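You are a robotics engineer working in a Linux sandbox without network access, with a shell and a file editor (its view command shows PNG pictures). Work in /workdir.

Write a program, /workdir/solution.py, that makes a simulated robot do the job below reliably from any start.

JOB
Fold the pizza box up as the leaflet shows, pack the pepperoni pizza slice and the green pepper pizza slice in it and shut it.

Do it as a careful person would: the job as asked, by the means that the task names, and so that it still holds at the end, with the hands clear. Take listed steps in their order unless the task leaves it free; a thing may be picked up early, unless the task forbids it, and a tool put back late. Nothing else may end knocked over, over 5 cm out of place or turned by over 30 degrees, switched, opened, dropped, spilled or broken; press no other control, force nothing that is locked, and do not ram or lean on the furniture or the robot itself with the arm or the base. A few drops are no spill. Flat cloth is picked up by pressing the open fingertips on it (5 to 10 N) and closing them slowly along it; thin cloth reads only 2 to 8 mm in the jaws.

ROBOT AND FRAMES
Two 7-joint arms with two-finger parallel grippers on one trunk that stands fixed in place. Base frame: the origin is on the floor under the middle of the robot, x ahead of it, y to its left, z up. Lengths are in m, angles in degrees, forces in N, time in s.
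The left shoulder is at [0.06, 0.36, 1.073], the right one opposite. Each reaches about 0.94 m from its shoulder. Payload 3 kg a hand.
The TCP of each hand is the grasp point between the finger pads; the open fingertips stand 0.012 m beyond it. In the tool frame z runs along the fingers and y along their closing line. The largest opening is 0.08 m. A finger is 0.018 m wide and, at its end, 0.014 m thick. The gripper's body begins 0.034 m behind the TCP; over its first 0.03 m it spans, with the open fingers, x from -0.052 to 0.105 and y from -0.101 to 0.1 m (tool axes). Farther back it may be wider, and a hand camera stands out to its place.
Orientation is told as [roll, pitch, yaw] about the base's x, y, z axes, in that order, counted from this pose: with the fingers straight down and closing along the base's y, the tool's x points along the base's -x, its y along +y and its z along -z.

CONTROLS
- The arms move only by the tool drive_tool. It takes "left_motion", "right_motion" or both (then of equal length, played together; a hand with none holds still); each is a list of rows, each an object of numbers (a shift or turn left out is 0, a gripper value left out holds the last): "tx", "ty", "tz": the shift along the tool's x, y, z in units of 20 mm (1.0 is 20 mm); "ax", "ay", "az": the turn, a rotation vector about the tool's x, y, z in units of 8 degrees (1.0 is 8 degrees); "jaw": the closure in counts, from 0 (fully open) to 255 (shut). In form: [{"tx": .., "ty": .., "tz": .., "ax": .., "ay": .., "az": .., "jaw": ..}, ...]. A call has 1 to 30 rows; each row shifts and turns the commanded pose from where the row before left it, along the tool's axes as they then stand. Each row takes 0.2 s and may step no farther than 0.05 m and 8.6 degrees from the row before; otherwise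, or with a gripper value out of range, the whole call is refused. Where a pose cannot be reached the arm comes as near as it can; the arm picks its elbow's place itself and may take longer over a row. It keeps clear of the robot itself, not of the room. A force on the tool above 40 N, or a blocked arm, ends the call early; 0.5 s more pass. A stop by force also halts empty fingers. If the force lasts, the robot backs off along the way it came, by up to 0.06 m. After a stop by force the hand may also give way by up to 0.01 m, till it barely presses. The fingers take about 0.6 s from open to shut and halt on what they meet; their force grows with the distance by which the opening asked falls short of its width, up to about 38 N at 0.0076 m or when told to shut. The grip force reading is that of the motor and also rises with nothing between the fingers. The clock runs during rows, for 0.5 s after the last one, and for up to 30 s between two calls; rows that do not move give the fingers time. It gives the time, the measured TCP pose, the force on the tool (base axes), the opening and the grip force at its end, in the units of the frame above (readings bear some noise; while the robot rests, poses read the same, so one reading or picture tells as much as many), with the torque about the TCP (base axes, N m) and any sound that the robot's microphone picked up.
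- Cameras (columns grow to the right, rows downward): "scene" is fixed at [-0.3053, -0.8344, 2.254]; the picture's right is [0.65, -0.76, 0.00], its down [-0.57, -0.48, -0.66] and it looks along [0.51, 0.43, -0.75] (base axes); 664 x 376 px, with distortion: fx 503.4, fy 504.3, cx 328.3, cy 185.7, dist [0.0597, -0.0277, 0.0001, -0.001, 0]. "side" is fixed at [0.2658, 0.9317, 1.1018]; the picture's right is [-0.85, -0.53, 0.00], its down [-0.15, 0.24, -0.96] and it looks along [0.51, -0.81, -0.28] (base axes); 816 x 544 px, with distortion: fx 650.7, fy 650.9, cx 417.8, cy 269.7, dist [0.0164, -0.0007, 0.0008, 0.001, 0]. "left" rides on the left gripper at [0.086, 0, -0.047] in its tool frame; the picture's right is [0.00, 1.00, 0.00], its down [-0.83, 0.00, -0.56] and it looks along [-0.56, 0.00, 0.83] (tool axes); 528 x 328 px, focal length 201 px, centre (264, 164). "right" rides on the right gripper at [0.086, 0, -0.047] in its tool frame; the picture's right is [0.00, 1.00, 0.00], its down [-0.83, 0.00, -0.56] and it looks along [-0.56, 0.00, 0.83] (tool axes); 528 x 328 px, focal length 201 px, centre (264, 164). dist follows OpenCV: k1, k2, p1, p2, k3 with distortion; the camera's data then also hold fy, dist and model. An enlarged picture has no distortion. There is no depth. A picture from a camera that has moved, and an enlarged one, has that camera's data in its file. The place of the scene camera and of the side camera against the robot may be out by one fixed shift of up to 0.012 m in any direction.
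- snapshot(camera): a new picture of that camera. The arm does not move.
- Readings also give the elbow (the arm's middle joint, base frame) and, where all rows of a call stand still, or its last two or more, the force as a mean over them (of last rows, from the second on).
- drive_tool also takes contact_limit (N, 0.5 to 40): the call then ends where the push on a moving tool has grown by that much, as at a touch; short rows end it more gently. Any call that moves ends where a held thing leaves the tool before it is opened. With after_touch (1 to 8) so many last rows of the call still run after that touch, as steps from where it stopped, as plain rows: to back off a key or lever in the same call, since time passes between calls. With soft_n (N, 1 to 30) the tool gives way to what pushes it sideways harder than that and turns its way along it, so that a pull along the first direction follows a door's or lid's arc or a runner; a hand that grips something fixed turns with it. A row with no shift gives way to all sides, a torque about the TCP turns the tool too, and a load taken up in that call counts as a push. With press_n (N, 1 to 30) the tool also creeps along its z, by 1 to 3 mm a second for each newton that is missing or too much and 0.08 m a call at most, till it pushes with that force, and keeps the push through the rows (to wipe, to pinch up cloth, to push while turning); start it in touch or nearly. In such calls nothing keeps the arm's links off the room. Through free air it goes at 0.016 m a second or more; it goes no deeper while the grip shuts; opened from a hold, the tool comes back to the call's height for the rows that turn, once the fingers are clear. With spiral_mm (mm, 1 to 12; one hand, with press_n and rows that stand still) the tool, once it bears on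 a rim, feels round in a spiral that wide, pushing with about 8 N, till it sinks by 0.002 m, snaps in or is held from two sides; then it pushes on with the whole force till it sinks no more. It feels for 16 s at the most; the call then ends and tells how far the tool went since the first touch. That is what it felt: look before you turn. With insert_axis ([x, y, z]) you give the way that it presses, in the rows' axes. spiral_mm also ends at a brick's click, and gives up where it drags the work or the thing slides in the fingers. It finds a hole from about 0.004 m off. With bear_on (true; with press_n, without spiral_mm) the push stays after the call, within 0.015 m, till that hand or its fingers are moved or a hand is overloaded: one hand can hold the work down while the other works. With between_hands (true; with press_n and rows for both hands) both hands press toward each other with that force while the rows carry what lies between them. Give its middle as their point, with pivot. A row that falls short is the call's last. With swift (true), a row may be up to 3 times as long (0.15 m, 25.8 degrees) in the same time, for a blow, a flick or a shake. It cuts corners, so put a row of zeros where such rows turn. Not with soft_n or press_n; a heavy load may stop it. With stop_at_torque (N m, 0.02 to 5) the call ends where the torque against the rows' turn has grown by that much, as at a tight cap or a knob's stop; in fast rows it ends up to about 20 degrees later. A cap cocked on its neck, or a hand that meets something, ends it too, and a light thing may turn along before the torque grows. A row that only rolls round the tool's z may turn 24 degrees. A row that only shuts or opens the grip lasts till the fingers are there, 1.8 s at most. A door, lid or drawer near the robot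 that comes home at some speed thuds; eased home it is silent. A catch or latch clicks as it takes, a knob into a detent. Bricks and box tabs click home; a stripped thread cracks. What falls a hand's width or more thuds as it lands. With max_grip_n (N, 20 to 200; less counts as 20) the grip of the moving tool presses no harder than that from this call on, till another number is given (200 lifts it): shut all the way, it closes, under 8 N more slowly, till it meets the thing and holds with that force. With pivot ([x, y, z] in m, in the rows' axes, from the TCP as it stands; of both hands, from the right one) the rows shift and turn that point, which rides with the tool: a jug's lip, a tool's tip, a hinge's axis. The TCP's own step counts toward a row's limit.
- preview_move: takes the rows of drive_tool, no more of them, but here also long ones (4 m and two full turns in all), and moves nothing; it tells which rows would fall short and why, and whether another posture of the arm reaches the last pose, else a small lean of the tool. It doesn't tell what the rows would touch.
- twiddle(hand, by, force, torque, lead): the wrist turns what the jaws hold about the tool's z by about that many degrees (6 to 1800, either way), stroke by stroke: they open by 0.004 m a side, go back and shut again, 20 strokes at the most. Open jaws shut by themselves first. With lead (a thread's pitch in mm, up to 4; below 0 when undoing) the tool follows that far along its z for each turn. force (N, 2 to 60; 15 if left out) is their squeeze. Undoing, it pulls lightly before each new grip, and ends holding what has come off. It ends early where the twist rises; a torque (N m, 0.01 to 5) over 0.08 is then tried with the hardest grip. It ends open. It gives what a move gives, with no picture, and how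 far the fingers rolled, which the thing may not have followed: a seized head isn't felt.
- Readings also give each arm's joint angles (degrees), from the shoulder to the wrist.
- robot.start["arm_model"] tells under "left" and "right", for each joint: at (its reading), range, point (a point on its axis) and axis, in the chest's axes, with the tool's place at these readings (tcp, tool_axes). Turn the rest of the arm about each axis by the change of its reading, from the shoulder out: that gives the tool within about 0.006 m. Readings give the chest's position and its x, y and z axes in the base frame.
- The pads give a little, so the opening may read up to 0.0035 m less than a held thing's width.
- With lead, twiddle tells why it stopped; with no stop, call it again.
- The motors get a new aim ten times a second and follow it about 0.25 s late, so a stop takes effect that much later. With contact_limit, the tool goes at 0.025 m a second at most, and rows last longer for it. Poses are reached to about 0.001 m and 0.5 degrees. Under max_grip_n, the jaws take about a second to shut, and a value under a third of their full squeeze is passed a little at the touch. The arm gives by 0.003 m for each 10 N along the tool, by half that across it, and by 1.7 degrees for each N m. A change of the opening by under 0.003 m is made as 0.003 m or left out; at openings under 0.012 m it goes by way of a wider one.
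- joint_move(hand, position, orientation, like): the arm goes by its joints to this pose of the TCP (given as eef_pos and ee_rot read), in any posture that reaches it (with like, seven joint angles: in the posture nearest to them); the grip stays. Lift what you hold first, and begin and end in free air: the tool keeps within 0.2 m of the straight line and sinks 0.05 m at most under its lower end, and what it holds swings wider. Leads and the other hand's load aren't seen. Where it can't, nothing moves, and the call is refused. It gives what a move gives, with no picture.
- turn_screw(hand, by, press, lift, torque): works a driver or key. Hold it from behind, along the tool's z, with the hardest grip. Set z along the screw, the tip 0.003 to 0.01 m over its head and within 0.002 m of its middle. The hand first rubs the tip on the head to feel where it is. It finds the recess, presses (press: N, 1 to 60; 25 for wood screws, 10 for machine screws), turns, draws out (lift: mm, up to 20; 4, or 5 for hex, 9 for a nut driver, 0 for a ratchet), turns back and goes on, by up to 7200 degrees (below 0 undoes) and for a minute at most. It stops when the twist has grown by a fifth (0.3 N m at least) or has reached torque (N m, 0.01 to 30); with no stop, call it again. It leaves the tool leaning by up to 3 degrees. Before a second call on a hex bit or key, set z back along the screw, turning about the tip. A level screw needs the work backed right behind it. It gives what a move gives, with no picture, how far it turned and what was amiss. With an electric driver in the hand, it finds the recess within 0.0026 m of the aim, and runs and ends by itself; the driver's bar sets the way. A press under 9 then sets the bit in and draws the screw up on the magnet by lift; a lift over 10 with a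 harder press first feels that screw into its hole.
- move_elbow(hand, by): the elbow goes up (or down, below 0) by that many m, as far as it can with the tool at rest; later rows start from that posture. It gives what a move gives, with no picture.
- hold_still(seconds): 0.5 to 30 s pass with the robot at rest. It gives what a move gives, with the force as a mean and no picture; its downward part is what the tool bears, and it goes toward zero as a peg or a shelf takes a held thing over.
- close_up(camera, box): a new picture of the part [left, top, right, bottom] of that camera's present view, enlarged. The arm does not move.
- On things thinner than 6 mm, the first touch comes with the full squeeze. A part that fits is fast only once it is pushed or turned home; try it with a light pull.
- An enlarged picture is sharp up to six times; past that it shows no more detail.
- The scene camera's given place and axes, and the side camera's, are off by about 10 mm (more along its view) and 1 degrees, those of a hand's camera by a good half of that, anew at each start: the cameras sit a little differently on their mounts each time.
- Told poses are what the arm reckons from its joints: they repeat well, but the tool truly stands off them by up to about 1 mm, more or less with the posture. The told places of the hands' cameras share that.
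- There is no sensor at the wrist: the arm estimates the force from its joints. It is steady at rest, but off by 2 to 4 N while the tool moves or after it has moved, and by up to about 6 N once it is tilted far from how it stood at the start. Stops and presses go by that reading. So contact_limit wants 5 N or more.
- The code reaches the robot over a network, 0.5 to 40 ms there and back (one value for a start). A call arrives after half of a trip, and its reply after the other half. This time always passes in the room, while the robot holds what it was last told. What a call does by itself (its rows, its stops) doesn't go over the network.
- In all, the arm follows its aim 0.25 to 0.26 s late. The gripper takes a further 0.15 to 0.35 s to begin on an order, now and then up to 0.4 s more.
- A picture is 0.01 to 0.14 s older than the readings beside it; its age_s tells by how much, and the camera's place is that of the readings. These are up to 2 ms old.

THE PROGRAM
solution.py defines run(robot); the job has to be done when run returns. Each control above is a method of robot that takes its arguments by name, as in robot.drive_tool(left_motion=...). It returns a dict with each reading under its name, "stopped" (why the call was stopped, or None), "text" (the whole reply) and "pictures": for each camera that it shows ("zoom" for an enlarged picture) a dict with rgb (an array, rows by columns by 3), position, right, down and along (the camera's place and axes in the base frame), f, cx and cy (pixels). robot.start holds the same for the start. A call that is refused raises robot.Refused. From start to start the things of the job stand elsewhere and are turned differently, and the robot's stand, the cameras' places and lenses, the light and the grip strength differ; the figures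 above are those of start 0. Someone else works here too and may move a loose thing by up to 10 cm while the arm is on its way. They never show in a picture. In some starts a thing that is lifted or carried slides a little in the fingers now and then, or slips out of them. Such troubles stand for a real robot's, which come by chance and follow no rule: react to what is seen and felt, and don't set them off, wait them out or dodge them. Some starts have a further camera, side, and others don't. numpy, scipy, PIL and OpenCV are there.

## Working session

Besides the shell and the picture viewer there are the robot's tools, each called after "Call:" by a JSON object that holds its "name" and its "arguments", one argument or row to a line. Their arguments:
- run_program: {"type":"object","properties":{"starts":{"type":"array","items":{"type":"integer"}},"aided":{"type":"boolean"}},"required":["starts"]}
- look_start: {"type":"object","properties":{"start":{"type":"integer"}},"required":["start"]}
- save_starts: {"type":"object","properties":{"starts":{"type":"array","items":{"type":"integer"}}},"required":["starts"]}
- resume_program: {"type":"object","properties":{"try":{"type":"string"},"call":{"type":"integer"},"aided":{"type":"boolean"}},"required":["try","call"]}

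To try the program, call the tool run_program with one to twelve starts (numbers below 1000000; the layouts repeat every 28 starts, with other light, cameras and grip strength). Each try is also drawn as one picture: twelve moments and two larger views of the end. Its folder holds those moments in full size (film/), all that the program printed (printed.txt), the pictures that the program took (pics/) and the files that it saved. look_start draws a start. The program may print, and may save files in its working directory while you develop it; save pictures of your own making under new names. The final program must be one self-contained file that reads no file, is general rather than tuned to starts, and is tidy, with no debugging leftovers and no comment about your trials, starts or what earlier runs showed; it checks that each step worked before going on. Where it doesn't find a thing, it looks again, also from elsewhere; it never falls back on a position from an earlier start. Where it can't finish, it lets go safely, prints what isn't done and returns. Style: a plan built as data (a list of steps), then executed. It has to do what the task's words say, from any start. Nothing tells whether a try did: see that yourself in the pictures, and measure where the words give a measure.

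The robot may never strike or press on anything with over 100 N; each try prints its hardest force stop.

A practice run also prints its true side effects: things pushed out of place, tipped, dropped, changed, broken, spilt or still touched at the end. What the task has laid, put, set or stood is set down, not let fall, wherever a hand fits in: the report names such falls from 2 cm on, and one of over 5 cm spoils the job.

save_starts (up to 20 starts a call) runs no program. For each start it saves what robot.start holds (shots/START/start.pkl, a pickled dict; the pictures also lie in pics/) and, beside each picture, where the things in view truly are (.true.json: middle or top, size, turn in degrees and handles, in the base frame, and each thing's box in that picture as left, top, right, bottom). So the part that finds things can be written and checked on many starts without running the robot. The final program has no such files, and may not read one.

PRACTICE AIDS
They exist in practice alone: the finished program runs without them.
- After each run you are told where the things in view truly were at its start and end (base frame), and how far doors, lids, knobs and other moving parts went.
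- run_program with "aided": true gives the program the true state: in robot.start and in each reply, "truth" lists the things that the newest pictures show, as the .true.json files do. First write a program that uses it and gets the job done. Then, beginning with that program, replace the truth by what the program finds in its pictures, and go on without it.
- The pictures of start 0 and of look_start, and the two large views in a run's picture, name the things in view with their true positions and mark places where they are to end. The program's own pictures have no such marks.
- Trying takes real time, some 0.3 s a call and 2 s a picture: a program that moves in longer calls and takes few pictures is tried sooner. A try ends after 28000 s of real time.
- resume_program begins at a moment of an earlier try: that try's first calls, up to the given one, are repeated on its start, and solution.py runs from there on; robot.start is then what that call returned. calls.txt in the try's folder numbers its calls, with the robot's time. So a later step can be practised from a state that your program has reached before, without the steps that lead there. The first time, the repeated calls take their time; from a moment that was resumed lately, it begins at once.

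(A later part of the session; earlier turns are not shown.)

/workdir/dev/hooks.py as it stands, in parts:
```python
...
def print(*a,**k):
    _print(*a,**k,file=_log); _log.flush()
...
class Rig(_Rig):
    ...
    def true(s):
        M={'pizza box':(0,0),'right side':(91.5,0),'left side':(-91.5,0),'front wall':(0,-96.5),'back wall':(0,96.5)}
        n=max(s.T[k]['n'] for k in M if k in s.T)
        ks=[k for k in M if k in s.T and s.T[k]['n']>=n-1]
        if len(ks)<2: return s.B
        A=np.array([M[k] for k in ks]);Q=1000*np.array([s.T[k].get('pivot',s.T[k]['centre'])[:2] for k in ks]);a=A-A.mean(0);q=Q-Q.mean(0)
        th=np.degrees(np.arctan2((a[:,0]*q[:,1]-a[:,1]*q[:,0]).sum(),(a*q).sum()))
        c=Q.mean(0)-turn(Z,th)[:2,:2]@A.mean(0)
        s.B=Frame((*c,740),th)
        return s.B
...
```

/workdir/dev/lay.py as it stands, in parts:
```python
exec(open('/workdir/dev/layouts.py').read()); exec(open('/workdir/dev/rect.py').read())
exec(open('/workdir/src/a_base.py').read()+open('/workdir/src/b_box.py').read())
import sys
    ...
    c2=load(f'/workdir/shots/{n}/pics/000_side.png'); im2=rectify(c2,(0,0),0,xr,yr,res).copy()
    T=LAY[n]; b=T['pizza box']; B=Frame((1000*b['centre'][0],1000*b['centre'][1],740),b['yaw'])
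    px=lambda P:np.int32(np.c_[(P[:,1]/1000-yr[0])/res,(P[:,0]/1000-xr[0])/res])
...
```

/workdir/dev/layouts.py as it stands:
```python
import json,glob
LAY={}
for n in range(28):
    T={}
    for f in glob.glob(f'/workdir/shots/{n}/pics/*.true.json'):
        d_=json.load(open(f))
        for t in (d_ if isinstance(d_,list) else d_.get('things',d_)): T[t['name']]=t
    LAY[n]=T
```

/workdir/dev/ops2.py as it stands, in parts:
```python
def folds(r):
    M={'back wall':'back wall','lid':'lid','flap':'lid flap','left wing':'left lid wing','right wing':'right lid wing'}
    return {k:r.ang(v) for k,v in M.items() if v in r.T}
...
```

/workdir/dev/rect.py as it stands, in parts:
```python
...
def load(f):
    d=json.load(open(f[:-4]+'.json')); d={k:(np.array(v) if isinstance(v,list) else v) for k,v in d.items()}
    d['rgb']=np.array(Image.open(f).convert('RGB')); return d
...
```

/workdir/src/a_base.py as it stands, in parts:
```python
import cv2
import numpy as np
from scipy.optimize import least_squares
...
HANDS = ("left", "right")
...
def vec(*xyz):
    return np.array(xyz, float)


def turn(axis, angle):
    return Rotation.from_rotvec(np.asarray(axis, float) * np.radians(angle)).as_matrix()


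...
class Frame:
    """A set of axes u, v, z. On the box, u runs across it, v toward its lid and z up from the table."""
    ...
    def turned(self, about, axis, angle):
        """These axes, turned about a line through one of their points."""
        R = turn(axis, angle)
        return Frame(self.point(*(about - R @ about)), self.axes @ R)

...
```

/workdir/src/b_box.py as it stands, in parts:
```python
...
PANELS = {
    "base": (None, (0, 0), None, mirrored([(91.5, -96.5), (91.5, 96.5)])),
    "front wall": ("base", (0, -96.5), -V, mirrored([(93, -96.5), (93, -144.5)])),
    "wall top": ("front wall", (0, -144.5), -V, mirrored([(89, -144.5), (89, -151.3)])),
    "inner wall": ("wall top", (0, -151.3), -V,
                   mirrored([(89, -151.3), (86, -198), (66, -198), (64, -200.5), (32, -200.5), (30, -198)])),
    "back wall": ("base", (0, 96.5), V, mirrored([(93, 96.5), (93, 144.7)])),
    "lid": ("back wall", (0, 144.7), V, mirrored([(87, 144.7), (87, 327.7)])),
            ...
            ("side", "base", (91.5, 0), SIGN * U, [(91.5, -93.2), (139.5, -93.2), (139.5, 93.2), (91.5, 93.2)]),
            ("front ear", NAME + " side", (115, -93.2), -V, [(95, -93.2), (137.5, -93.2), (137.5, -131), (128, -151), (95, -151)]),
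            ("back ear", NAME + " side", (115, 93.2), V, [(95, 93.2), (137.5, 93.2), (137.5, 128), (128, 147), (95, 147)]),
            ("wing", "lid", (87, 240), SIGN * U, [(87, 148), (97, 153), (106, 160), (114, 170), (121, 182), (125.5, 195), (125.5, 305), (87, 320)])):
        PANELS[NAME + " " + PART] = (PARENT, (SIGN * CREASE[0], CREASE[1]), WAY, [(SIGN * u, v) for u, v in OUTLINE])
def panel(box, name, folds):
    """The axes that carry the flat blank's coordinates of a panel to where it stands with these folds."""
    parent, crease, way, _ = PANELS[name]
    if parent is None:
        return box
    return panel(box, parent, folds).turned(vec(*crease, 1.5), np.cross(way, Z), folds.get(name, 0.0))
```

View /workdir/dev/a.png

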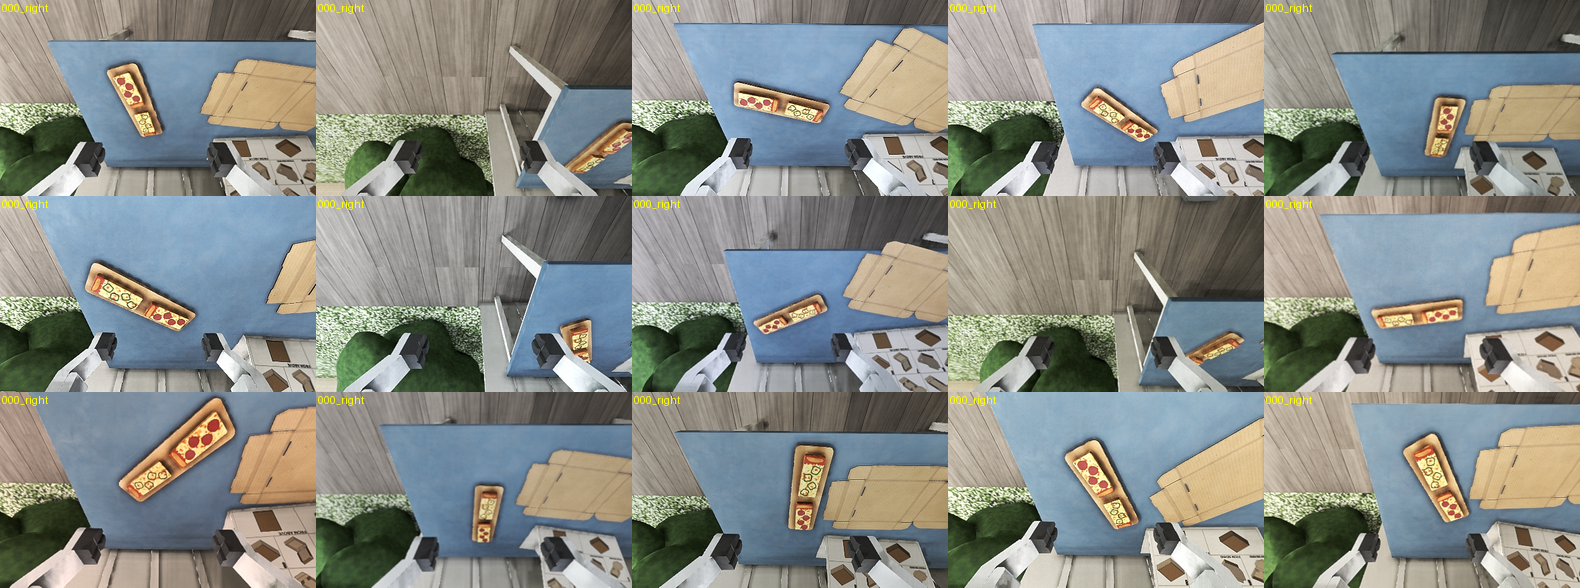

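```bash
cd /workdir; cat > src/c_see.py <<'E'


class Shot:
    """A picture of a hand's camera. Its tone is 0 on the blue table, about 0.5 on grey things and 1 on the card."""

    def __init__(self, hand, picture):
        self.hand, self.f = hand, picture["f"]
        self.origin = 1000 * np.array(picture["position"], float)
        self.axes = Rotation.from_matrix(np.c_[picture["right"], picture["down"], picture["along"]]).as_matrix()
        self.centre = vec(picture["cx"], picture["cy"]) - 0.5
        self.rgb = np.asarray(picture["rgb"], np.float32)
        soft = cv2.GaussianBlur(self.rgb, (0, 0), 0.8) + 6
        warmth = np.log(soft[..., 0] / soft[..., 2])
        blue = (warmth < -0.15) & (soft[..., 2] > 60)
        self.tone = (warmth - (np.median(warmth[blue]) if blue.sum() > 500 else -0.38)) / 0.76
        self.step = self.rgb[..., 0] - self.rgb[..., 2]

    def camera(self, mount):
        """The camera's true place and axes, given how it is shifted and turned on its mount."""
        return self.origin + self.axes @ mount[:3], self.axes @ turn(mount[3:], 1.0)

    def project(self, points, mount):
        origin, axes = self.camera(mount)
        seen = (points - origin) @ axes
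        return self.centre + self.f * seen[..., :2] / np.maximum(seen[..., 2:], 1e-3)

    @staticmethod
    def sample(image, pixels, outside=0.5):
        flat = np.clip(pixels, -9, 9999).reshape(-1, 2).astype(np.float32)
        flat = np.pad(flat, ((0, -len(flat) % 1024), (0, 0))).reshape(-1, 1024, 2)
        values = cv2.remap(image, flat, None, cv2.INTER_LINEAR, borderValue=(outside,) * 3)
        return values.reshape(-1, *image.shape[2:])[:pixels.size // 2].reshape(*pixels.shape[:-1], *image.shape[2:])


def rim(outline, spacing):
    """Points along an outline, each with the direction of its edge."""
    points, ways = [], []
    for a, b in zip(outline, outline[1:] + outline[:1]):
        a, b = vec(*a, 0), vec(*b, 0)
        length = np.linalg.norm(b - a)
        n = int(length / spacing + 0.4)
        points += [a + (b - a) * (k + 0.5) / n for k in range(n)]
        ways += [(b - a) / length] * n
    return np.array(points), np.array(ways)


RIMS = {name: rim(outline, 7.0) for name, (_, _, _, outline) in PANELS.items()}


def place(frame, points):
    return frame.origin + points @ frame.axes.T


def match_outline(shot, mount, box, folds, reach):
    """Pairs points on the outline of the box as it should look with the card-to-table edges within some pixels of them."""
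    frames = {name: panel(box, name, folds) for name in PANELS}
    cover = np.zeros(shot.tone.shape, np.uint8)
    corners = {}
    for name, frame in frames.items():
        solid = np.array([(u, v, z) for z in (0, CARD) for u, v in PANELS[name][3]], float)
        corners[name] = np.clip(shot.project(place(frame, solid), mount), -3000, 3000)
        for face in np.split(corners[name], 2):
            cv2.fillPoly(cover, [np.int32(face * 16)], 1, shift=4)
    steps = np.arange(-reach - 4, reach + 4.1, 0.5)
    matches = []
    for name, frame in frames.items():
        points, ways = RIMS[name]
        low, high = (shot.project(place(frame, points + Z * z), mount) for z in (0, CARD))
        along = shot.project(place(frame, points + ways), mount) - low
        normal = along[:, ::-1] * (1, -1) / (np.linalg.norm(along, axis=1)[:, None] + 1e-9)
        normal *= np.sign(((low - corners[name].mean(axis=0)) * normal).sum(axis=1))[:, None]
        top = ((high - low) * normal).sum(axis=1) > 0
        pixel = np.where(top[:, None], high, low)
        free = sum(shot.sample(cover, pixel + k * normal, 1) for k in (2.5, 5)) == 0
        lines = pixel[:, None] + steps[:, None] * normal[:, None]
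        tone, step = shot.sample(shot.tone, lines), shot.sample(shot.step, lines, 0)
        edge = (np.minimum(tone[:, :-16], tone[:, 2:-14]) > 0.72) & (np.maximum(tone[:, 14:-2], tone[:, 16:]) < 0.3)
        drop = (step[:, 7:-9] - step[:, 9:-7]) * edge / (1 + (steps[8:-8] / reach) ** 2)
        found, offsets = free & (drop.max(axis=1) > 5), []
        for profile, k in zip(step[found], drop[found].argmax(axis=1) + 8):
            fall = np.maximum(profile[k - 4:k + 4] - profile[k - 3:k + 5], 0) ** 2
            offsets.append(fall @ (steps[k - 4:k + 4] + 0.25) / fall.sum())
        matches.append((name, (points + np.outer(top, Z * CARD))[found], pixel[found] + normal[found] * np.array(offsets)[:, None],
                        normal[found], free.sum()))
    return matches


def fit_box(shots, mounts, box, folds, loose=None, calibrate=(), reaches=(12, 6, 3, 2)):
    """Fits the box's place to pictures; with it the loose folds (name: how unsure) and the mounts of some hands' cameras.

    Gives the box, its folds, the mounts, and for each panel how many outline points fit and how many were looked for.
    """
    loose = loose or {}
    start = np.r_[box.origin[:2], box.yaw, [folds.get(name, 0.0) for name in loose], np.zeros(6 * len(calibrate))]
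    spread = np.r_[60, 60, 20, list(loose.values()), [5, 5, 5, 0.6, 0.6, 0.6] * len(calibrate)]

    def unpack(x):
        angles, cameras = x[3:3 + len(loose)], x[3 + len(loose):].reshape(-1, 6)
        return Frame((*x[:2], box.origin[2]), x[2]), {**folds, **dict(zip(loose, angles))}, {**mounts, **dict(zip(calibrate, cameras))}

    def misses(x, matches):
        at, bent, cameras = unpack(x)
        frames = {name: panel(at, name, bent) for name in PANELS}
        return [(name, ((shot.project(place(frames[name], points), cameras[shot.hand]) - pixels) * normals).sum(axis=1), wanted)
                for shot, found in zip(shots, matches) for name, points, pixels, normals, wanted in found]

    def cost(x, matches, scale):
        miss = np.concatenate([each for _, each, _ in misses(x, matches)])
        return np.r_[np.sign(miss) * scale * np.sqrt(np.log1p((miss / scale) ** 2)), (x - start) / spread]

    x = start
    for reach in reaches:
        at, bent, cameras = unpack(x)
        matches = [match_outline(shot, cameras[shot.hand], at, bent, reach) for shot in shots]
        x = least_squares(cost, x, args=(matches, reach / 4), x_scale=spread, max_nfev=8).x
    fits = {name: np.zeros(2, int) for name in PANELS}
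    for name, miss, wanted in misses(x, matches):
        fits[name] += (np.abs(miss) < 1.2).sum(), wanted
    return (*unpack(x), fits)


def search_box(shots, mounts, folds, xs, ys, yaws):
    """The place on a grid at which the box covers the most card and the least table, with table all round it."""
    flat = Frame((0, 0, 0), 0)
    inner, plan = [], np.zeros((800, 800), np.uint8)
    for name, (_, _, _, outline) in PANELS.items():
        frame, points = panel(flat, name, folds), rim(outline, 45.0 if name != "wall top" else 999.0)[0].reshape(-1, 3)
        middle = vec(*np.mean(outline, axis=0), 0)
        inner += list(place(frame, points + 10 * (middle - points) / np.linalg.norm(middle - points, axis=1)[:, None]))
        cv2.fillPoly(plan, [np.int32(place(frame, np.array([(*p, 0) for p in outline]))[:, :2] + 400)], 1)
    ring = max(cv2.findContours(cv2.dilate(plan, np.ones((25, 25))), cv2.RETR_EXTERNAL, cv2.CHAIN_APPROX_NONE)[0], key=len)[::30, 0] - 400.0
    points = np.vstack([inner, np.c_[ring, np.zeros(len(ring))]])
    weights = np.r_[np.ones(len(inner)), -0.5 * np.ones(len(ring))] / len(inner)
    maps = [cv2.GaussianBlur(np.float32(shot.tone > 0.75) - np.float32(shot.tone < 0.25), (0, 0), 2) for shot in shots]
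    grid = np.array([(x, y, TABLE) for x in xs for y in ys])
    best = []
    for yaw in yaws:
        placed = grid[:, None] + points @ turn(Z, yaw).T
        score = sum(shot.sample(image, shot.project(placed, mounts[shot.hand]), 0) for shot, image in zip(shots, maps)) @ weights
        best.append((score.max(), Frame(grid[score.argmax()], yaw)))
    return max(best, key=lambda each: each[0])[1]
E
sed -i 's/^# The flat blank in the box.s axes/TABLE, CARD = 740.0, 3.0\n\n&/' src/b_box.py
cat > dev/v1.py <<'E'
import pickle,time,sys
exec(''.join(open('/workdir/src/'+f).read() for f in('a_base.py','b_box.py','c_see.py')))
np.set_printoptions(precision=2,suppress=True,linewidth=200)
def truebox(T):
    T={t['name'].replace('pizza box ',''):t for t in T}
    M={'pizza box':(0,0),'right side':(91.5,0),'left side':(-91.5,0),'front wall':(0,-96.5),'back wall':(0,96.5)}
    ks=[k for k in M if k in T]
    A=np.array([M[k] for k in ks]);Q=1000*np.array([T[k].get('pivot',T[k]['centre'])[:2] for k in ks]);a=A-A.mean(0);q=Q-Q.mean(0)
    th=np.degrees(np.arctan2((a[:,0]*q[:,1]-a[:,1]*q[:,0]).sum(),(a*q).sum()))
    return Frame((*(Q.mean(0)-turn(Z,th)[:2,:2]@A.mean(0)),740),th)
def show(B): return np.r_[B.origin[:2],B.yaw]
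def draw(shot,mount,box,folds,k=2):
    im=cv2.resize(shot.rgb.astype(np.uint8),None,fx=k,fy=k,interpolation=cv2.INTER_CUBIC)
    for n,(_,_,_,o) in PANELS.items():
        p=shot.project(place(panel(box,n,folds),np.array([(*q,3) for q in o],float)),mount)
        cv2.polylines(im,[np.int32(((np.clip(p,-3000,3000)+0.5)*k-0.5)*16)],True,(255,0,255),1,cv2.LINE_AA,4)
    for n,P,px,nn,w in match_outline(shot,mount,box,folds,3):
        for p in px: cv2.circle(im,tuple(np.int32((p+0.5)*k)),1,(0,255,0),-1)
    return im
if __name__=='__main__':
  for n in (1,16,4):
    v=pickle.load(open(f'/workdir/runs/063_start{n}/views.pkl','rb')); S=[Shot(x['hand'],x['pic']) for x in v]; T=truebox(v[0]['truth'])
    M={h:np.zeros(6) for h in HANDS}; t=time.time()
    B=search_box(S[:2],M,{},np.arange(450,900,15),np.arange(-300,600,15),np.arange(-180,180,6)); print(n,'true',show(T),'search',show(B),time.time()-t)
    for h in HANDS:
        s=[x for x,y in zip(S,v) if x.hand==h and y['tag']!='z2']; t=time.time()
        b,_,M,fits=fit_box(s,M,B,{},calibrate=[h],reaches=(16,8,4,2,2)); print('  ',h,len(s),show(b)-show(T),M[h],sum(fits.values()),round(time.time()-t,1))
        for x in s: print('       ',show(fit_box([x],M,b,{})[0])-show(T))
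    b,_,M,fits=fit_box(S,M,b,{},calibrate=HANDS,reaches=(16,8,4,2,2)); print('  both',show(b)-show(T),M,sum(fits.values()))
E
python3 dev/v1.py
```

```text
1 true [642.25  86.74  -2.75] search [645.  90.   0.] 2.000478506088257
   left 4 [-0.06 -0.22 -0.14] [ 0.89  0.37  7.56  0.07 -0.66  0.04] [785 847] 1.1
        [-0.1  -0.09 -0.1 ]
        [-0.15 -0.12 -0.12]
        [-0.03 -0.37 -0.15]
        [-0.04 -0.25 -0.15]
   right 4 [-2.55  0.39  0.14] [ 1.58  0.09 -1.61 -0.06  0.08 -0.05] [746 839] 1.0
        [-2.38  0.6   0.07]
        [-2.56  0.67  0.15]
        [-2.54  0.26  0.08]
        [-2.66  0.07  0.23]
  both [-0.54 -0.39 -0.33] {'left': array([ 0.53, -0.26,  7.54, -0.01, -0.65,  0.22]), 'right': array([-0.23,  0.57, -1.71,  0.06,  0.06,  0.39])} [1655 1881]
16 true [570.6  301.4   -7.96] search [570. 300.  -6.] 1.990199089050293
   left 4 [-2.07  0.64  0.34] [ 5.67  1.83  9.85 -0.51 -0.11  0.31] [685 845] 1.0
        [-2.09  0.68  0.41]
        [-2.28 -0.08  0.35]
        [-2.04  0.64  0.3 ]
        [-1.95  0.84  0.35]
   right 4 [ 0.53 -0.7   0.02] [-3.02 -5.81  1.58  0.11 -0.16 -0.07] [566 740] 0.9
        [ 0.64 -0.57  0.01]
        [ 0.68 -0.59  0.01]
        [ 0.47 -0.87 -0.03]
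        [ 0.49 -0.75  0.12]
  both [-1.94  0.46  0.32] {'left': array([ 6.12,  1.72,  9.93, -0.54, -0.16,  0.3 ]), 'right': array([ 0.02, -5.54,  1.99,  0.04, -0.25, -0.46])} [1320 1745]
4 true [681.   253.36  29.06] search [690. 255.  30.] 1.444371223449707
   left 4 [0.89 0.6  0.49] [-0.27 -5.8   5.07 -0.46  0.09  0.25] [762 849] 0.9
        [0.88 0.46 0.52]
        [0.71 0.79 0.48]
        [0.98 0.43 0.41]
        [0.88 0.77 0.59]
   right 2 [ 1.81 -2.83  0.37] [-4.61  0.78 -8.47  0.01  0.1  -0.61] [312 352] 0.6
        [ 1.91 -2.95  0.35]
        [ 1.79 -2.81  0.37]
  both [1.   0.71 0.65] {'left': array([-0.22, -5.75,  5.21, -0.47,  0.08,  0.12]), 'right': array([-2.39,  3.02, -7.2 ,  0.04,  0.23, -0.88])} [1213 1364]
```

```bash
cd /workdir; cat > dev/v2.py <<'E'
__name__='x'; exec(open('/workdir/dev/v1.py').read())
from collections import defaultdict
R=defaultdict(list)
for n in (1,16,4):
    v=pickle.load(open(f'/workdir/runs/063_start{n}/views.pkl','rb')); S=[Shot(x['hand'],x['pic']) for x in v]; T=truebox(v[0]['truth'])
    for s,x in zip(S,v):
        if x['tag']=='survey': continue
        b,_,M,fits=fit_box([s],{h:np.zeros(6) for h in HANDS},T,{},calibrate=[s.hand],reaches=(16,8,4,3))
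        m=M[s.hand]
        for name,P,px,nn,w in match_outline(s,m,b,{},4):
            o=np.array(PANELS[name][3],float)
            for p,q,k in zip(P,px,nn):
                d=[np.linalg.norm(p[:2]-a)+np.linalg.norm(p[:2]-c)-np.linalg.norm(a-c) for a,c in zip(o,np.roll(o,-1,0))]; i=int(np.argmin(d))
                a,c=o[i],o[(i+1)%len(o)]; t=(c-a)/np.linalg.norm(c-a); N=np.array([t[1],-t[0],0]); N*=np.sign(N[:2]@(a-o.mean(0)))
                p0=s.project(place(b,p),m); sc=(s.project(place(b,p+N),m)-p0)@k
                R[name,i].append(((p[:2]-a)@t/np.linalg.norm(c-a),(q-p0)@k/sc,p[2],sc))
        if n==16 and x['tag']=='cal' and s.hand=='left': cv2.imwrite('/workdir/dev/a.png',draw(s,m,b,{},3)[...,::-1])
for (name,i),L in sorted(R.items()):
    L=np.array(L); o=PANELS[name][3]
    if len(L)<6: continue
    c=np.polyfit(L[:,0],L[:,1],1) if np.ptp(L[:,0])>0.2 else (0,np.median(L[:,1]))
    print('%-16s'%name,o[i],o[(i+1)%len(o)],len(L),'start %.1f end %.1f'%(c[1],c[0]+c[1]),'top %.1f low %.1f sd %.2f'%(np.median(L[L[:,2]>1,1]) if (L[:,2]>1).any() else 0,np.median(L[L[:,2]<1,1]) if (L[:,2]<1).any() else 0,L[:,1].std()))
E
python3 dev/v2.py
```

```text
flap             (82, 327.7) (70, 367) 77 start -0.4 end 0.2 top -0.2 low 0.0 sd 0.53
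flap             (70, 367) (-70, 367) 180 start -0.5 end -0.4 top -0.4 low 0.0 sd 0.26
flap             (-70, 367) (-82, 327.7) 48 start 0.4 end -0.2 top 0.1 low -0.0 sd 0.33
inner wall       (89, -151.3) (86, -198) 119 start -0.4 end -0.1 top -0.2 low 0.0 sd 0.29
inner wall       (86, -198) (66, -198) 51 start -0.4 end -0.1 top -0.2 low 0.0 sd 0.26
inner wall       (64, -200.5) (32, -200.5) 68 start 0.3 end -0.0 top 0.1 low 0.0 sd 0.19
inner wall       (30, -198) (-30, -198) 143 start -0.2 end -0.3 top -0.3 low 0.0 sd 0.19
inner wall       (-32, -200.5) (-64, -200.5) 72 start -0.0 end 0.3 top 0.1 low 0.0 sd 0.20
inner wall       (-66, -198) (-86, -198) 54 start -0.1 end -0.4 top -0.2 low 0.0 sd 0.28
inner wall       (-86, -198) (-89, -151.3) 125 start -0.1 end -0.3 top -0.1 low -0.2 sd 0.21
left back ear    (-137.5, 93.2) (-137.5, 128) 92 start -0.1 end -0.0 top -0.1 low -0.1 sd 0.22
left back ear    (-137.5, 128) (-128, 147) 57 start -0.1 end -0.1 top -0.1 low -0.2 sd 0.26
left back ear    (-128, 147) (-95, 147) 72 start 1.0 end 1.1 top 1.1 low 0.8 sd 0.43
left front ear   (-137.5, -93.2) (-137.5, -131) 49 start 0.1 end 0.0 top -0.1 low 0.1 sd 0.27
left front ear   (-137.5, -131) (-128, -151) 27 start 1.0 end 0.7 top 0.8 low 0.9 sd 0.16
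left front ear   (-128, -151) (-95, -151) 78 start 2.3 end 2.4 top 2.4 low 2.3 sd 0.25
left side        (-139.5, -93.2) (-139.5, 93.2) 384 start -0.1 end -0.2 top -0.2 low -0.1 sd 0.20
left wing        (-97, 153) (-106, 160) 24 start -0.2 end -0.2 top -0.1 low -0.3 sd 0.28
left wing        (-106, 160) (-114, 170) 37 start -0.7 end -0.4 top -0.3 low -0.5 sd 0.72
left wing        (-114, 170) (-121, 182) 36 start -0.7 end -0.3 top -0.2 low -0.4 sd 0.58
left wing        (-121, 182) (-125.5, 195) 37 start -0.2 end 1.1 top 0.8 low 0.2 sd 0.63
left wing        (-125.5, 195) (-125.5, 305) 199 start 1.2 end 1.1 top 1.2 low 1.1 sd 0.29
left wing        (-125.5, 305) (-87, 320) 40 start -0.2 end -0.1 top 0.1 low 0.0 sd 0.61
lid              (87, 144.7) (87, 327.7) 19 start 0.3 end 0.3 top 0.3 low 0.0 sd 0.98
lid              (87, 327.7) (-87, 327.7) 21 start -0.5 end -0.7 top -0.7 low 0.0 sd 1.62
lid              (-87, 327.7) (-87, 144.7) 7 start 0.4 end 0.4 top 0.4 low 0.5 sd 0.48
right back ear   (137.5, 93.2) (137.5, 128) 95 start -0.3 end -0.1 top -0.2 low 0.0 sd 0.23
right back ear   (137.5, 128) (128, 147) 57 start -0.1 end -0.2 top -0.2 low 0.0 sd 0.31
right back ear   (128, 147) (95, 147) 67 start 1.1 end 1.1 top 1.0 low 0.8 sd 0.48
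right front ear  (137.5, -93.2) (137.5, -131) 78 start -0.2 end 0.0 top -0.0 low 0.0 sd 0.21
right front ear  (137.5, -131) (128, -151) 54 start 0.9 end 0.6 top 0.8 low 0.0 sd 0.18
right front ear  (128, -151) (95, -151) 87 start 2.2 end 2.4 top 2.4 low 1.8 sd 0.31
right side       (139.5, -93.2) (139.5, 93.2) 491 start -0.1 end -0.3 top -0.1 low 0.0 sd 0.22
right wing       (97, 153) (106, 160) 22 start -0.1 end -0.1 top 0.1 low -0.4 sd 0.42
right wing       (106, 160) (114, 170) 34 start -0.5 end -0.4 top -0.1 low -1.2 sd 0.53
right wing       (114, 170) (121, 182) 33 start -0.5 end -0.3 top -0.2 low -1.0 sd 0.40
right wing       (121, 182) (125.5, 195) 32 start -0.4 end 1.2 top 0.6 low 0.1 sd 0.50
right wing       (125.5, 195) (125.5, 305) 242 start 1.0 end 0.9 top 1.0 low 0.0 sd 0.30
right wing       (125.5, 305) (87, 320) 84 start -0.1 end -0.2 top 0.1 low 0.0 sd 0.60
```

View /workdir/dev/a.png

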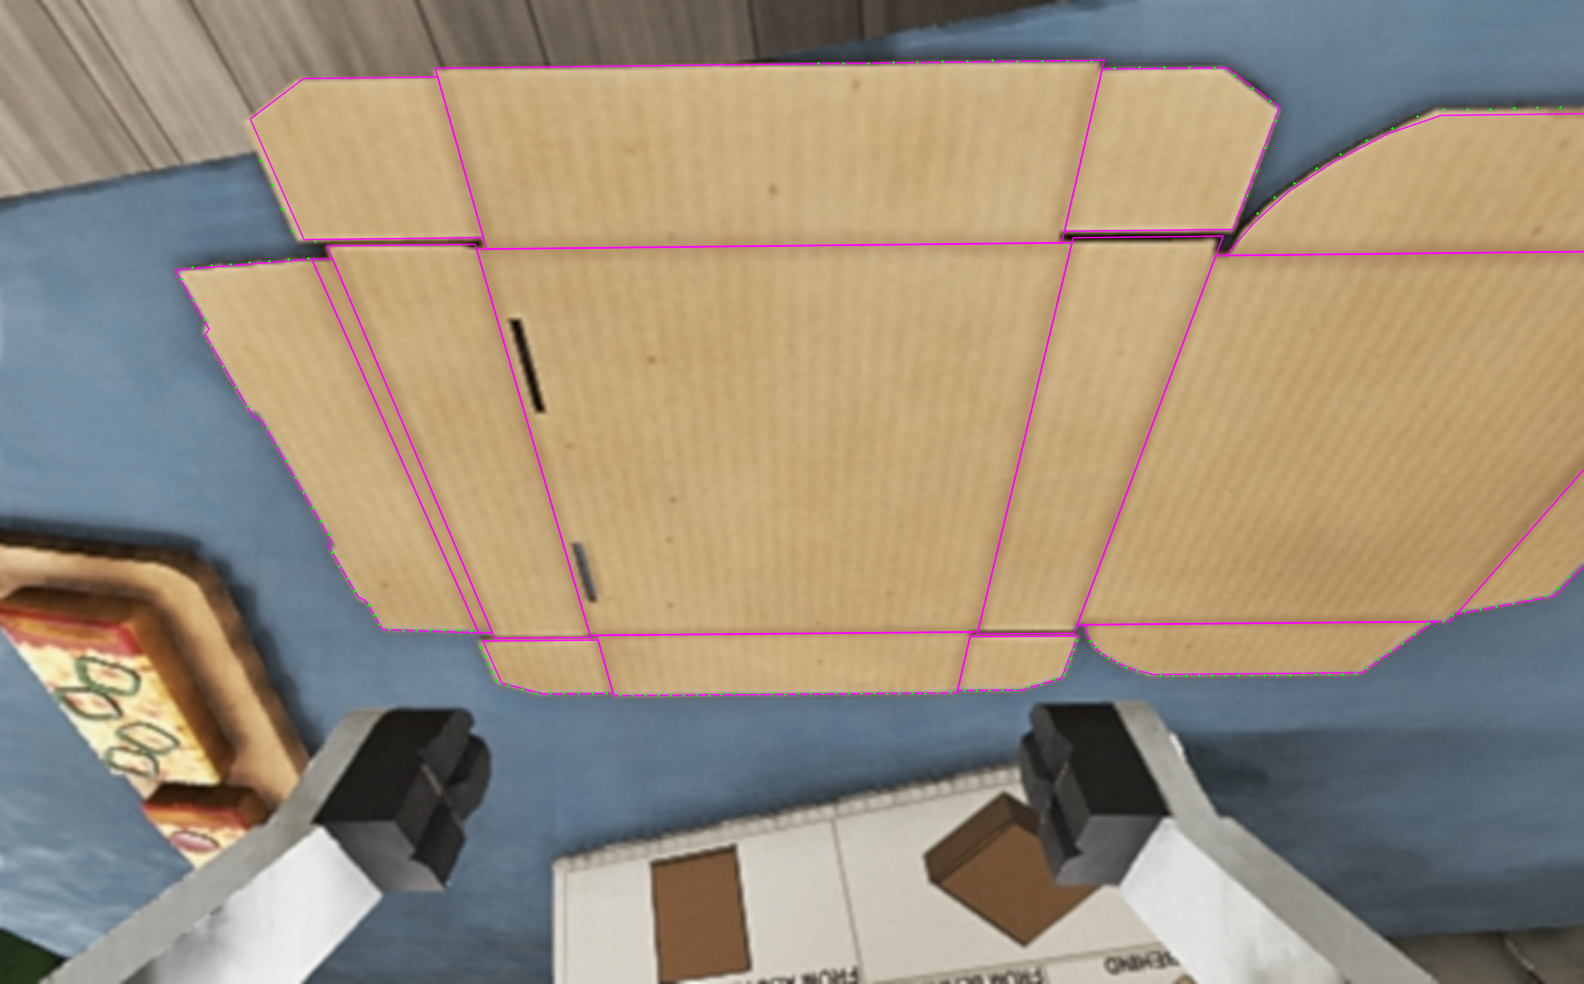

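```bash
cd /workdir; python3 - <<'E'
s=open('src/b_box.py').read()
s=s.replace("(137.5, -131), (128, -151), (95, -151)","(137.5, -133.5), (127.8, -153.5), (95, -153.5)")
s=s.replace("(137.5, 128), (128, 147), (95, 147)","(137.5, 128.2), (127.6, 148.2), (95, 148.2)")
s=s.replace("(121, 182), (125.5, 195), (125.5, 305), (87, 320)","(121, 182), (126.7, 195), (126.7, 304.7), (87, 320)")
s=s.replace("(70, 367)","(70.3, 366.8)").replace("(64, -200.5), (32, -200.5)","(64, -200.8), (32, -200.8)")
open('src/b_box.py','w').write(s)
E
python3 dev/v1.py | grep -v '^      '; cat > dev/v3.py <<'E'
__name__='x'; exec(open('/workdir/dev/v1.py').read())
for n in (1,16,4):
    v=pickle.load(open(f'/workdir/runs/063_start{n}/views.pkl','rb')); S=[Shot(x['hand'],x['pic']) for x in v]; T=truebox(v[0]['truth'])
    for s,x in sorted(zip(S,v),key=lambda a:a[0].hand):
        b,_,M,fits=fit_box([s],{h:np.zeros(6) for h in HANDS},T,{},calibrate=[s.hand],reaches=(16,8,4,3))
        ms=match_outline(s,M[s.hand],b,{},2.5); P=place(T,np.vstack([m[1] for m in ms])); px=np.vstack([m[2] for m in ms]); nn=np.vstack([m[3] for m in ms])
        f=least_squares(lambda m:((s.project(P,m)-px)*nn).sum(1),M[s.hand],loss='cauchy',f_scale=0.3)
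        print(n,s.hand[0],x['tag'][:3],len(P),f.x,'sd',np.sqrt(np.diag(np.linalg.inv(f.jac.T@f.jac)))*0.15,'%.2f'%(1.48*np.median(abs(f.fun))))
E
python3 dev/v3.py
```

```text
1 true [642.25  86.74  -2.75] search [645.  90.   0.] 1.7530367374420166
   left 4 [-0.08 -0.25 -0.15] [ 1.18  0.73  7.26  0.11 -0.69  0.06] [821 846] 0.7
   right 4 [-2.56  0.56  0.16] [ 1.43 -0.18 -1.72 -0.1   0.1  -0.07] [777 839] 0.9
  both [-0.44 -0.24 -0.3 ] {'left': array([ 0.97,  0.29,  7.26,  0.06, -0.69,  0.19]), 'right': array([ 0.02, -0.5 , -2.  , -0.04,  0.05,  0.42])} [1701 1882]
16 true [570.6  301.4   -7.96] search [570. 300.  -6.] 1.5878450870513916
   left 4 [-2.2   0.88  0.13] [ 6.07  2.13  9.48 -0.44 -0.16  0.53] [718 851] 0.9
   right 4 [ 0.54 -0.57  0.02] [-2.94 -6.09  1.52  0.07 -0.18 -0.07] [591 742] 0.8
  both [-1.9   0.71  0.35] {'left': array([ 6.17,  1.94,  9.6 , -0.51, -0.15,  0.33]), 'right': array([-0.31, -5.65,  2.  ,  0.01, -0.22, -0.47])} [1360 1746]
4 true [681.   253.36  29.06] search [690. 255.  30.] 1.5290148258209229
   left 4 [0.76 0.66 0.42] [-0.06 -5.67  4.79 -0.44  0.06  0.34] [806 849] 0.8
   right 2 [ 1.91 -2.12  0.36] [-4.37  1.13 -8.25 -0.01  0.1  -0.63] [323 354] 0.5
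  both [0.92 0.71 0.57] {'left': array([-0.14, -5.58,  4.91, -0.44,  0.07,  0.2 ]), 'right': array([-2.21,  2.88, -7.41,  0.04,  0.19, -0.84])} [1278 1361]
1 l sur 233 [ 1.41  0.2   7.79  0.08 -0.71 -0.07] sd [0.34 0.36 0.14 0.04 0.03 0.01] 0.11
1 l z2 191 [ 1.81  1.66  7.13  0.25 -0.75 -0.07] sd [0.2  0.47 0.18 0.05 0.02 0.01] 0.13
1 l cal 174 [ 0.46  1.26  7.41  0.18 -0.58 -0.06] sd [0.25 0.12 0.05 0.02 0.04 0.01] 0.12
1 l cal 222 [ 0.76  1.66  7.21  0.24 -0.66 -0.1 ] sd [0.12 0.17 0.03 0.03 0.01 0.01] 0.11
1 l cal 195 [ 1.34  0.69  7.25  0.09 -0.62 -0.05] sd [0.1  0.09 0.03 0.02 0.01 0.01] 0.11
1 r sur 163 [ 0.72  0.8  -0.88 -0.16  0.1   0.07] sd [0.25 0.58 0.34 0.06 0.03 0.02] 0.12
1 r cal 205 [-0.1  -0.87 -1.87 -0.11 -0.05  0.05] sd [0.21 0.1  0.05 0.01 0.03 0.02] 0.09
1 r cal 209 [ 1.65 -2.03 -2.11 -0.03 -0.08  0.04] sd [0.1  0.19 0.06 0.03 0.01 0.01] 0.09
1 r cal 201 [ 0.33  1.2  -0.54 -0.2   0.08  0.11] sd [0.09 0.14 0.06 0.02 0.01 0.01] 0.10
16 l sur 204 [ 5.7   4.19 10.7  -0.44 -0.21  0.68] sd [0.33 0.46 0.14 0.05 0.03 0.01] 0.12
16 l z2 149 [ 6.45  3.35 10.59 -0.55 -0.3   0.65] sd [0.31 0.32 0.06 0.04 0.03 0.01] 0.11
16 l cal 137 [ 7.71  2.42 10.07 -0.43 -0.02  0.7 ] sd [0.28 0.15 0.06 0.02 0.05 0.01] 0.10
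16 l cal 205 [ 6.71  1.78  9.2  -0.1  -0.1   0.64] sd [0.14 0.19 0.03 0.03 0.01 0.01] 0.14
16 l cal 173 [ 6.21  3.21 10.38 -0.64 -0.28  0.62] sd [0.1  0.1  0.03 0.02 0.02 0.01] 0.12
16 r sur 79 [-2.8  -7.57  2.08  0.05 -0.13 -0.  ] sd [1.86 0.98 1.68 0.09 0.23 0.04] 0.09
16 r cal 168 [-1.85 -5.66  1.89  0.11 -0.24 -0.1 ] sd [0.21 0.13 0.08 0.02 0.03 0.02] 0.09
16 r cal 171 [-2.76 -5.34  2.05  0.1  -0.24 -0.09] sd [0.12 0.18 0.07 0.03 0.02 0.01] 0.10
16 r cal 174 [-1.78 -6.68  0.96  0.   -0.24 -0.05] sd [0.1  0.14 0.07 0.02 0.01 0.01] 0.10
4 l sur 224 [ 0.8  -5.42  4.96 -0.34 -0.03  0.73] sd [0.36 0.36 0.12 0.04 0.04 0.01] 0.08
4 l z2 150 [ 0.74 -7.41  5.6  -0.57 -0.03  0.78] sd [0.21 0.32 0.1  0.04 0.02 0.01] 0.10
4 l cal 168 [ 0.09 -4.92  4.97 -0.39 -0.07  0.72] sd [0.25 0.12 0.05 0.02 0.04 0.01] 0.10
4 l cal 216 [ 1.55 -5.4   4.79 -0.46 -0.14  0.67] sd [0.13 0.17 0.03 0.03 0.01 0.01] 0.12
4 l cal 199 [ 0.11 -6.74  4.27 -0.47 -0.1   0.76] sd [0.1  0.09 0.03 0.02 0.01 0.01] 0.13
4 r sur 125 [ 0.72 -6.04 -7.84 -0.23 -0.03 -0.19] sd [0.54 0.68 0.86 0.06 0.06 0.04] 0.08
4 r cal 196 [-0.58  1.02 -8.2  -0.03 -0.08 -0.33] sd [0.1  0.16 0.07 0.03 0.01 0.01] 0.12
```

```bash
cd /workdir; python3 - <<'E'
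s=open('src/c_see.py').read()
s=s.replace('''    def __init__(self, hand, picture):
        self.hand, self.f = hand, picture["f"]
''','''    def __init__(self, hand, picture, tcp):
        self.hand, self.tcp, self.f = hand, tcp, picture["f"]
''')
s=s.replace('''    def camera(self, mount):
        """The camera's true place and axes, given how it is shifted and turned on its mount."""
        return self.origin + self.axes @ mount[:3], self.axes @ turn(mount[3:], 1.0)

    def project(self, points, mount):
        origin, axes = self.camera(mount)
        seen = (points - origin) @ axes
''','''    def corrected(self, mount, sag=np.zeros(6)):
        """This picture, with the camera shifted and turned on its mount, and the hand off its told pose by a sag."""
        shot, lean = copy.copy(self), turn(sag[3:], 1.0)
        shot.origin = self.tcp + sag[:3] + lean @ (self.origin + self.axes @ mount[:3] - self.tcp)
        shot.axes = lean @ self.axes @ turn(mount[3:], 1.0)
        return shot

    def project(self, points):
        seen = (points - self.origin) @ self.axes
''')
s=s.replace("def match_outline(shot, mount, box,","def match_outline(shot, box,").replace("solid), mount)","solid))").replace("Z * z), mount)","Z * z))").replace("ways), mount)","ways))")
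i=s.index("def fit_box"); j=s.index("def search_box")
s=s[:i]+'''def fit_box(shots, mount, box, folds, loose=None, calibrate=False, reaches=(12, 6, 3, 2)):
    """Fits the box's place to one camera's pictures; with it the loose folds (name: how unsure) and, if asked, the mount.

    Gives the box, its folds, the mount, and for each panel how many outline points fit and how many were looked for.
    """
    loose = loose or {}
    stands = [next(k for k, other in enumerate(shots) if np.linalg.norm(other.tcp - shot.tcp) < 3) for shot in shots]
    stands = np.unique(stands, return_inverse=True)[1]
    start = np.r_[box.origin[:2], box.yaw, [folds.get(name, 0.0) for name in loose], mount, np.zeros(6 * stands.max() + 6)]
    spread = np.r_[60, 60, 20, list(loose.values()), vec(6, 6, 6, 0.6, 0.6, 0.6) * (1 if calibrate else 1e-3),
                   [0.4, 0.4, 0.6, 0.2, 0.2, 0.1] * (stands.max() + 1)]

    def unpack(x):
        x = start + x * spread
        sixes = x[3 + len(loose):].reshape(-1, 6)
        views = [shot.corrected(sixes[0], sixes[1 + k]) for shot, k in zip(shots, stands)]
        return Frame((*x[:2], box.origin[2]), x[2]), {**folds, **dict(zip(loose, x[3:]))}, sixes[0], views

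    def misses(x, matches):
        at, bent, _, views = unpack(x)
        frames = panels(at, bent)
        return [(name, ((view.project(place(frames[name], points)) - pixels) * normals).sum(axis=1), wanted)
                for view, found in zip(views, matches) for name, points, pixels, normals, wanted in found]

    def cost(x, matches, scale):
        miss = np.concatenate([each for _, each, _ in misses(x, matches)])
        return np.r_[np.sign(miss) * np.sqrt(np.log1p((miss / scale) ** 2)), x]

    x = np.zeros(len(start))
    for reach in reaches:
        at, bent, _, views = unpack(x)
        matches = [match_outline(view, at, bent, reach) for view in views]
        x = least_squares(cost, x, args=(matches, reach / 4), method="lm", max_nfev=8 * len(x)).x
    fits = {name: np.zeros(2, int) for name in PANELS}
    for name, miss, wanted in misses(x, matches):
        fits[name] += (np.abs(miss) < 1.2).sum(), wanted
    return (*unpack(x)[:3], fits)


'''+s[j:]
s=s.replace("def search_box(shots, mounts, folds,","def search_box(shots, folds,").replace("shot.project(placed, mounts[shot.hand])","shot.project(placed)")
s=s.replace("    frames = {name: panel(box, name, folds) for name in PANELS}\n    cover","    frames = panels(box, folds)\n    cover")
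open('src/c_see.py','w').write(s)
s=open('src/b_box.py').read()
s+='''

def panels(box, folds):
    frames = {None: box}
    for name, (parent, crease, way, _) in PANELS.items():
        frames[name] = frames[parent].turned(vec(*crease, 1.5), vec(way[1], -way[0], 0), folds[name]) if folds.get(name) else frames[parent]
    del frames[None]
    return frames
'''
open('src/b_box.py','w').write(s)
s=open('src/a_base.py').read()
s=s.replace("import cv2\n","import copy\n\nimport cv2\n")
s=s.replace("    return Rotation.from_rotvec(np.asarray(axis, float) * np.radians(angle)).as_matrix()\n","    return cv2.Rodrigues(np.asarray(axis, float) * np.radians(angle))[0]\n")
open('src/a_base.py','w').write(s)
s=open('dev/v1.py').read()
s=s[:s.index("if __name__")].replace("def draw(shot,mount,","def draw(shot,").replace("float)),mount)","float)))").replace("match_outline(shot,mount,","match_outline(shot,")
open('dev/v1.py','w').write(s)
E
cat > dev/v4.py <<'E'
exec(open('/workdir/dev/v1.py').read())
for n in (1,16,4):
    v=pickle.load(open(f'/workdir/runs/063_start{n}/views.pkl','rb')); S=[Shot(x['hand'],x['pic'],x['pose'][0]) for x in v]; T=truebox(v[0]['truth'])
    t=time.time()
    B=search_box(S[:2],{},np.arange(450,900,15),np.arange(-300,600,15),np.arange(-180,180,6)); print(n,'true',show(T),'search',show(B),time.time()-t)
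    for h in HANDS:
        s=[x for x,y in zip(S,v) if x.hand==h and y['tag']!='z2']; t=time.time()
        b,_,M,fits=fit_box(s,np.zeros(6),B,{},calibrate=True,reaches=(16,8,4,2,2)); print('  ',h,len(s),show(b)-show(T),M,sum(fits.values()),round(time.time()-t,1))
        print('       ',*[show(fit_box([x],M,b,{})[0])-show(T) for x in s])
d=pickle.load(open('/workdir/shots/1/start.pkl','rb')); m=d['arm_model']['left']; print(np.array(m['point'])*1000,np.array(m['axis']),m['tcp'],m['tool_axes'],m['at'])
E
python3 dev/v4.py
```

```text
1 true [642.25  86.74  -2.75] search [645.  90.   0.] 1.942777395248413
   left 4 [ 0.46 -0.13  0.03] [ 0.95  1.13  7.45  0.15 -0.61 -0.1 ] [820 844] 1.2
        [0.59 0.05 0.04] [0.48 0.05 0.04] [ 0.34 -0.22  0.01] [ 0.48 -0.26  0.03]
   right 4 [-2.13  0.96  0.15] [ 1.47 -0.19 -1.43 -0.13  0.07 -0.07] [777 842] 1.0
        [-1.96  0.97  0.14] [-2.16  0.95  0.16] [-2.16  0.98  0.16] [-2.13  0.91  0.15]
16 true [570.6  301.4   -7.96] search [570. 300.  -6.] 2.229295015335083
   left 4 [-1.23  0.52  0.25] [ 5.95  2.38  9.79 -0.43 -0.09  0.43] [720 848] 1.1
        [-2.18  0.63  0.28] [-1.59  0.31  0.25] [-1.08  0.59  0.22] [-1.03  0.67  0.26]
   right 4 [ 0.76 -0.69  0.03] [-2.8  -6.28  1.56  0.06 -0.22 -0.09] [589 739] 1.1
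        [ 0.52 -0.6   0.09] [ 0.77 -0.77  0.01] [ 0.69 -0.62  0.01] [ 0.83 -0.68  0.04]
4 true [681.   253.36  29.06] search [690. 255.  30.] 1.445786714553833
   left 4 [0.41 1.32 0.47] [ 0.   -5.78  4.84 -0.42  0.06  0.27] [807 850] 1.0
        [-0.13  0.84  0.47] [0.52 1.23 0.47] [0.4  1.34 0.44] [0.46 1.52 0.5 ]
   right 2 [ 1.2  -2.    0.38] [-3.89  0.45 -8.21 -0.05  0.12 -0.62] [322 353] 0.3
        [ 1.46 -2.41  0.44] [ 1.17 -1.96  0.35]
[[ 60.  360.    0. ]
 [ 60.  360.    0. ]
 [ 75.9 355.8 315.6]
 [153.1 327.  311.3]
 [490.  200.1 154.1]
 [490.  200.1 154.1]
 [572.1 169.1  47. ]] [[ 0.    0.   -1.  ]
 [ 0.25  0.97  0.  ]
 [-0.05  0.01 -1.  ]
 [ 0.35  0.94 -0.01]
 [-0.76  0.29  0.58]
 [ 0.35  0.94  0.  ]
 [ 0.   -0.    1.  ]] [0.572, 0.1692, -0.053] [[-1.0, -0.0006, 0.001], [-0.0006, 1.0, 0.0014], [-0.001, 0.0014, -1.0]] [14.64, 2.99, 5.86, 122.74, -0.44, 54.37, 20.79]
```

```bash
cd /workdir; cat > dev/v5.py <<'E'
exec(open('/workdir/dev/v1.py').read()); exec(open('/workdir/dev/layouts.py').read())
ims=[]
for n in (1,2,4,5,6,7,9,10,11,12,14,16,20,22,23,24,25,26,27):
    d=pickle.load(open(f'/workdir/shots/{n}/start.pkl','rb')); s=Shot('right',d['pictures']['right'],1000*np.array(d['right_eef_pos']))
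    t=[1000*np.array(LAY[n][k]['centre']) for k in('pepperoni pizza slice','green pepper pizza slice')]; c=(t[0]+t[1])/2; c[2]=770
    F=Frame(c,np.degrees(np.arctan2(*(t[1]-t[0])[1::-1])))
    g=np.stack([*np.meshgrid(np.arange(-190,190.),np.arange(-70,70.)),np.zeros((140,380))],-1)
    ims.append(s.sample(s.rgb,s.project(place(F,g))).astype(np.uint8))
ims.append(0*ims[0])
cv2.imwrite('/workdir/dev/a.png',np.vstack([np.hstack(ims[i:i+4]) for i in range(0,20,4)])[...,::-1])
E
python3 dev/v5.py
```

```text
(no output)
```

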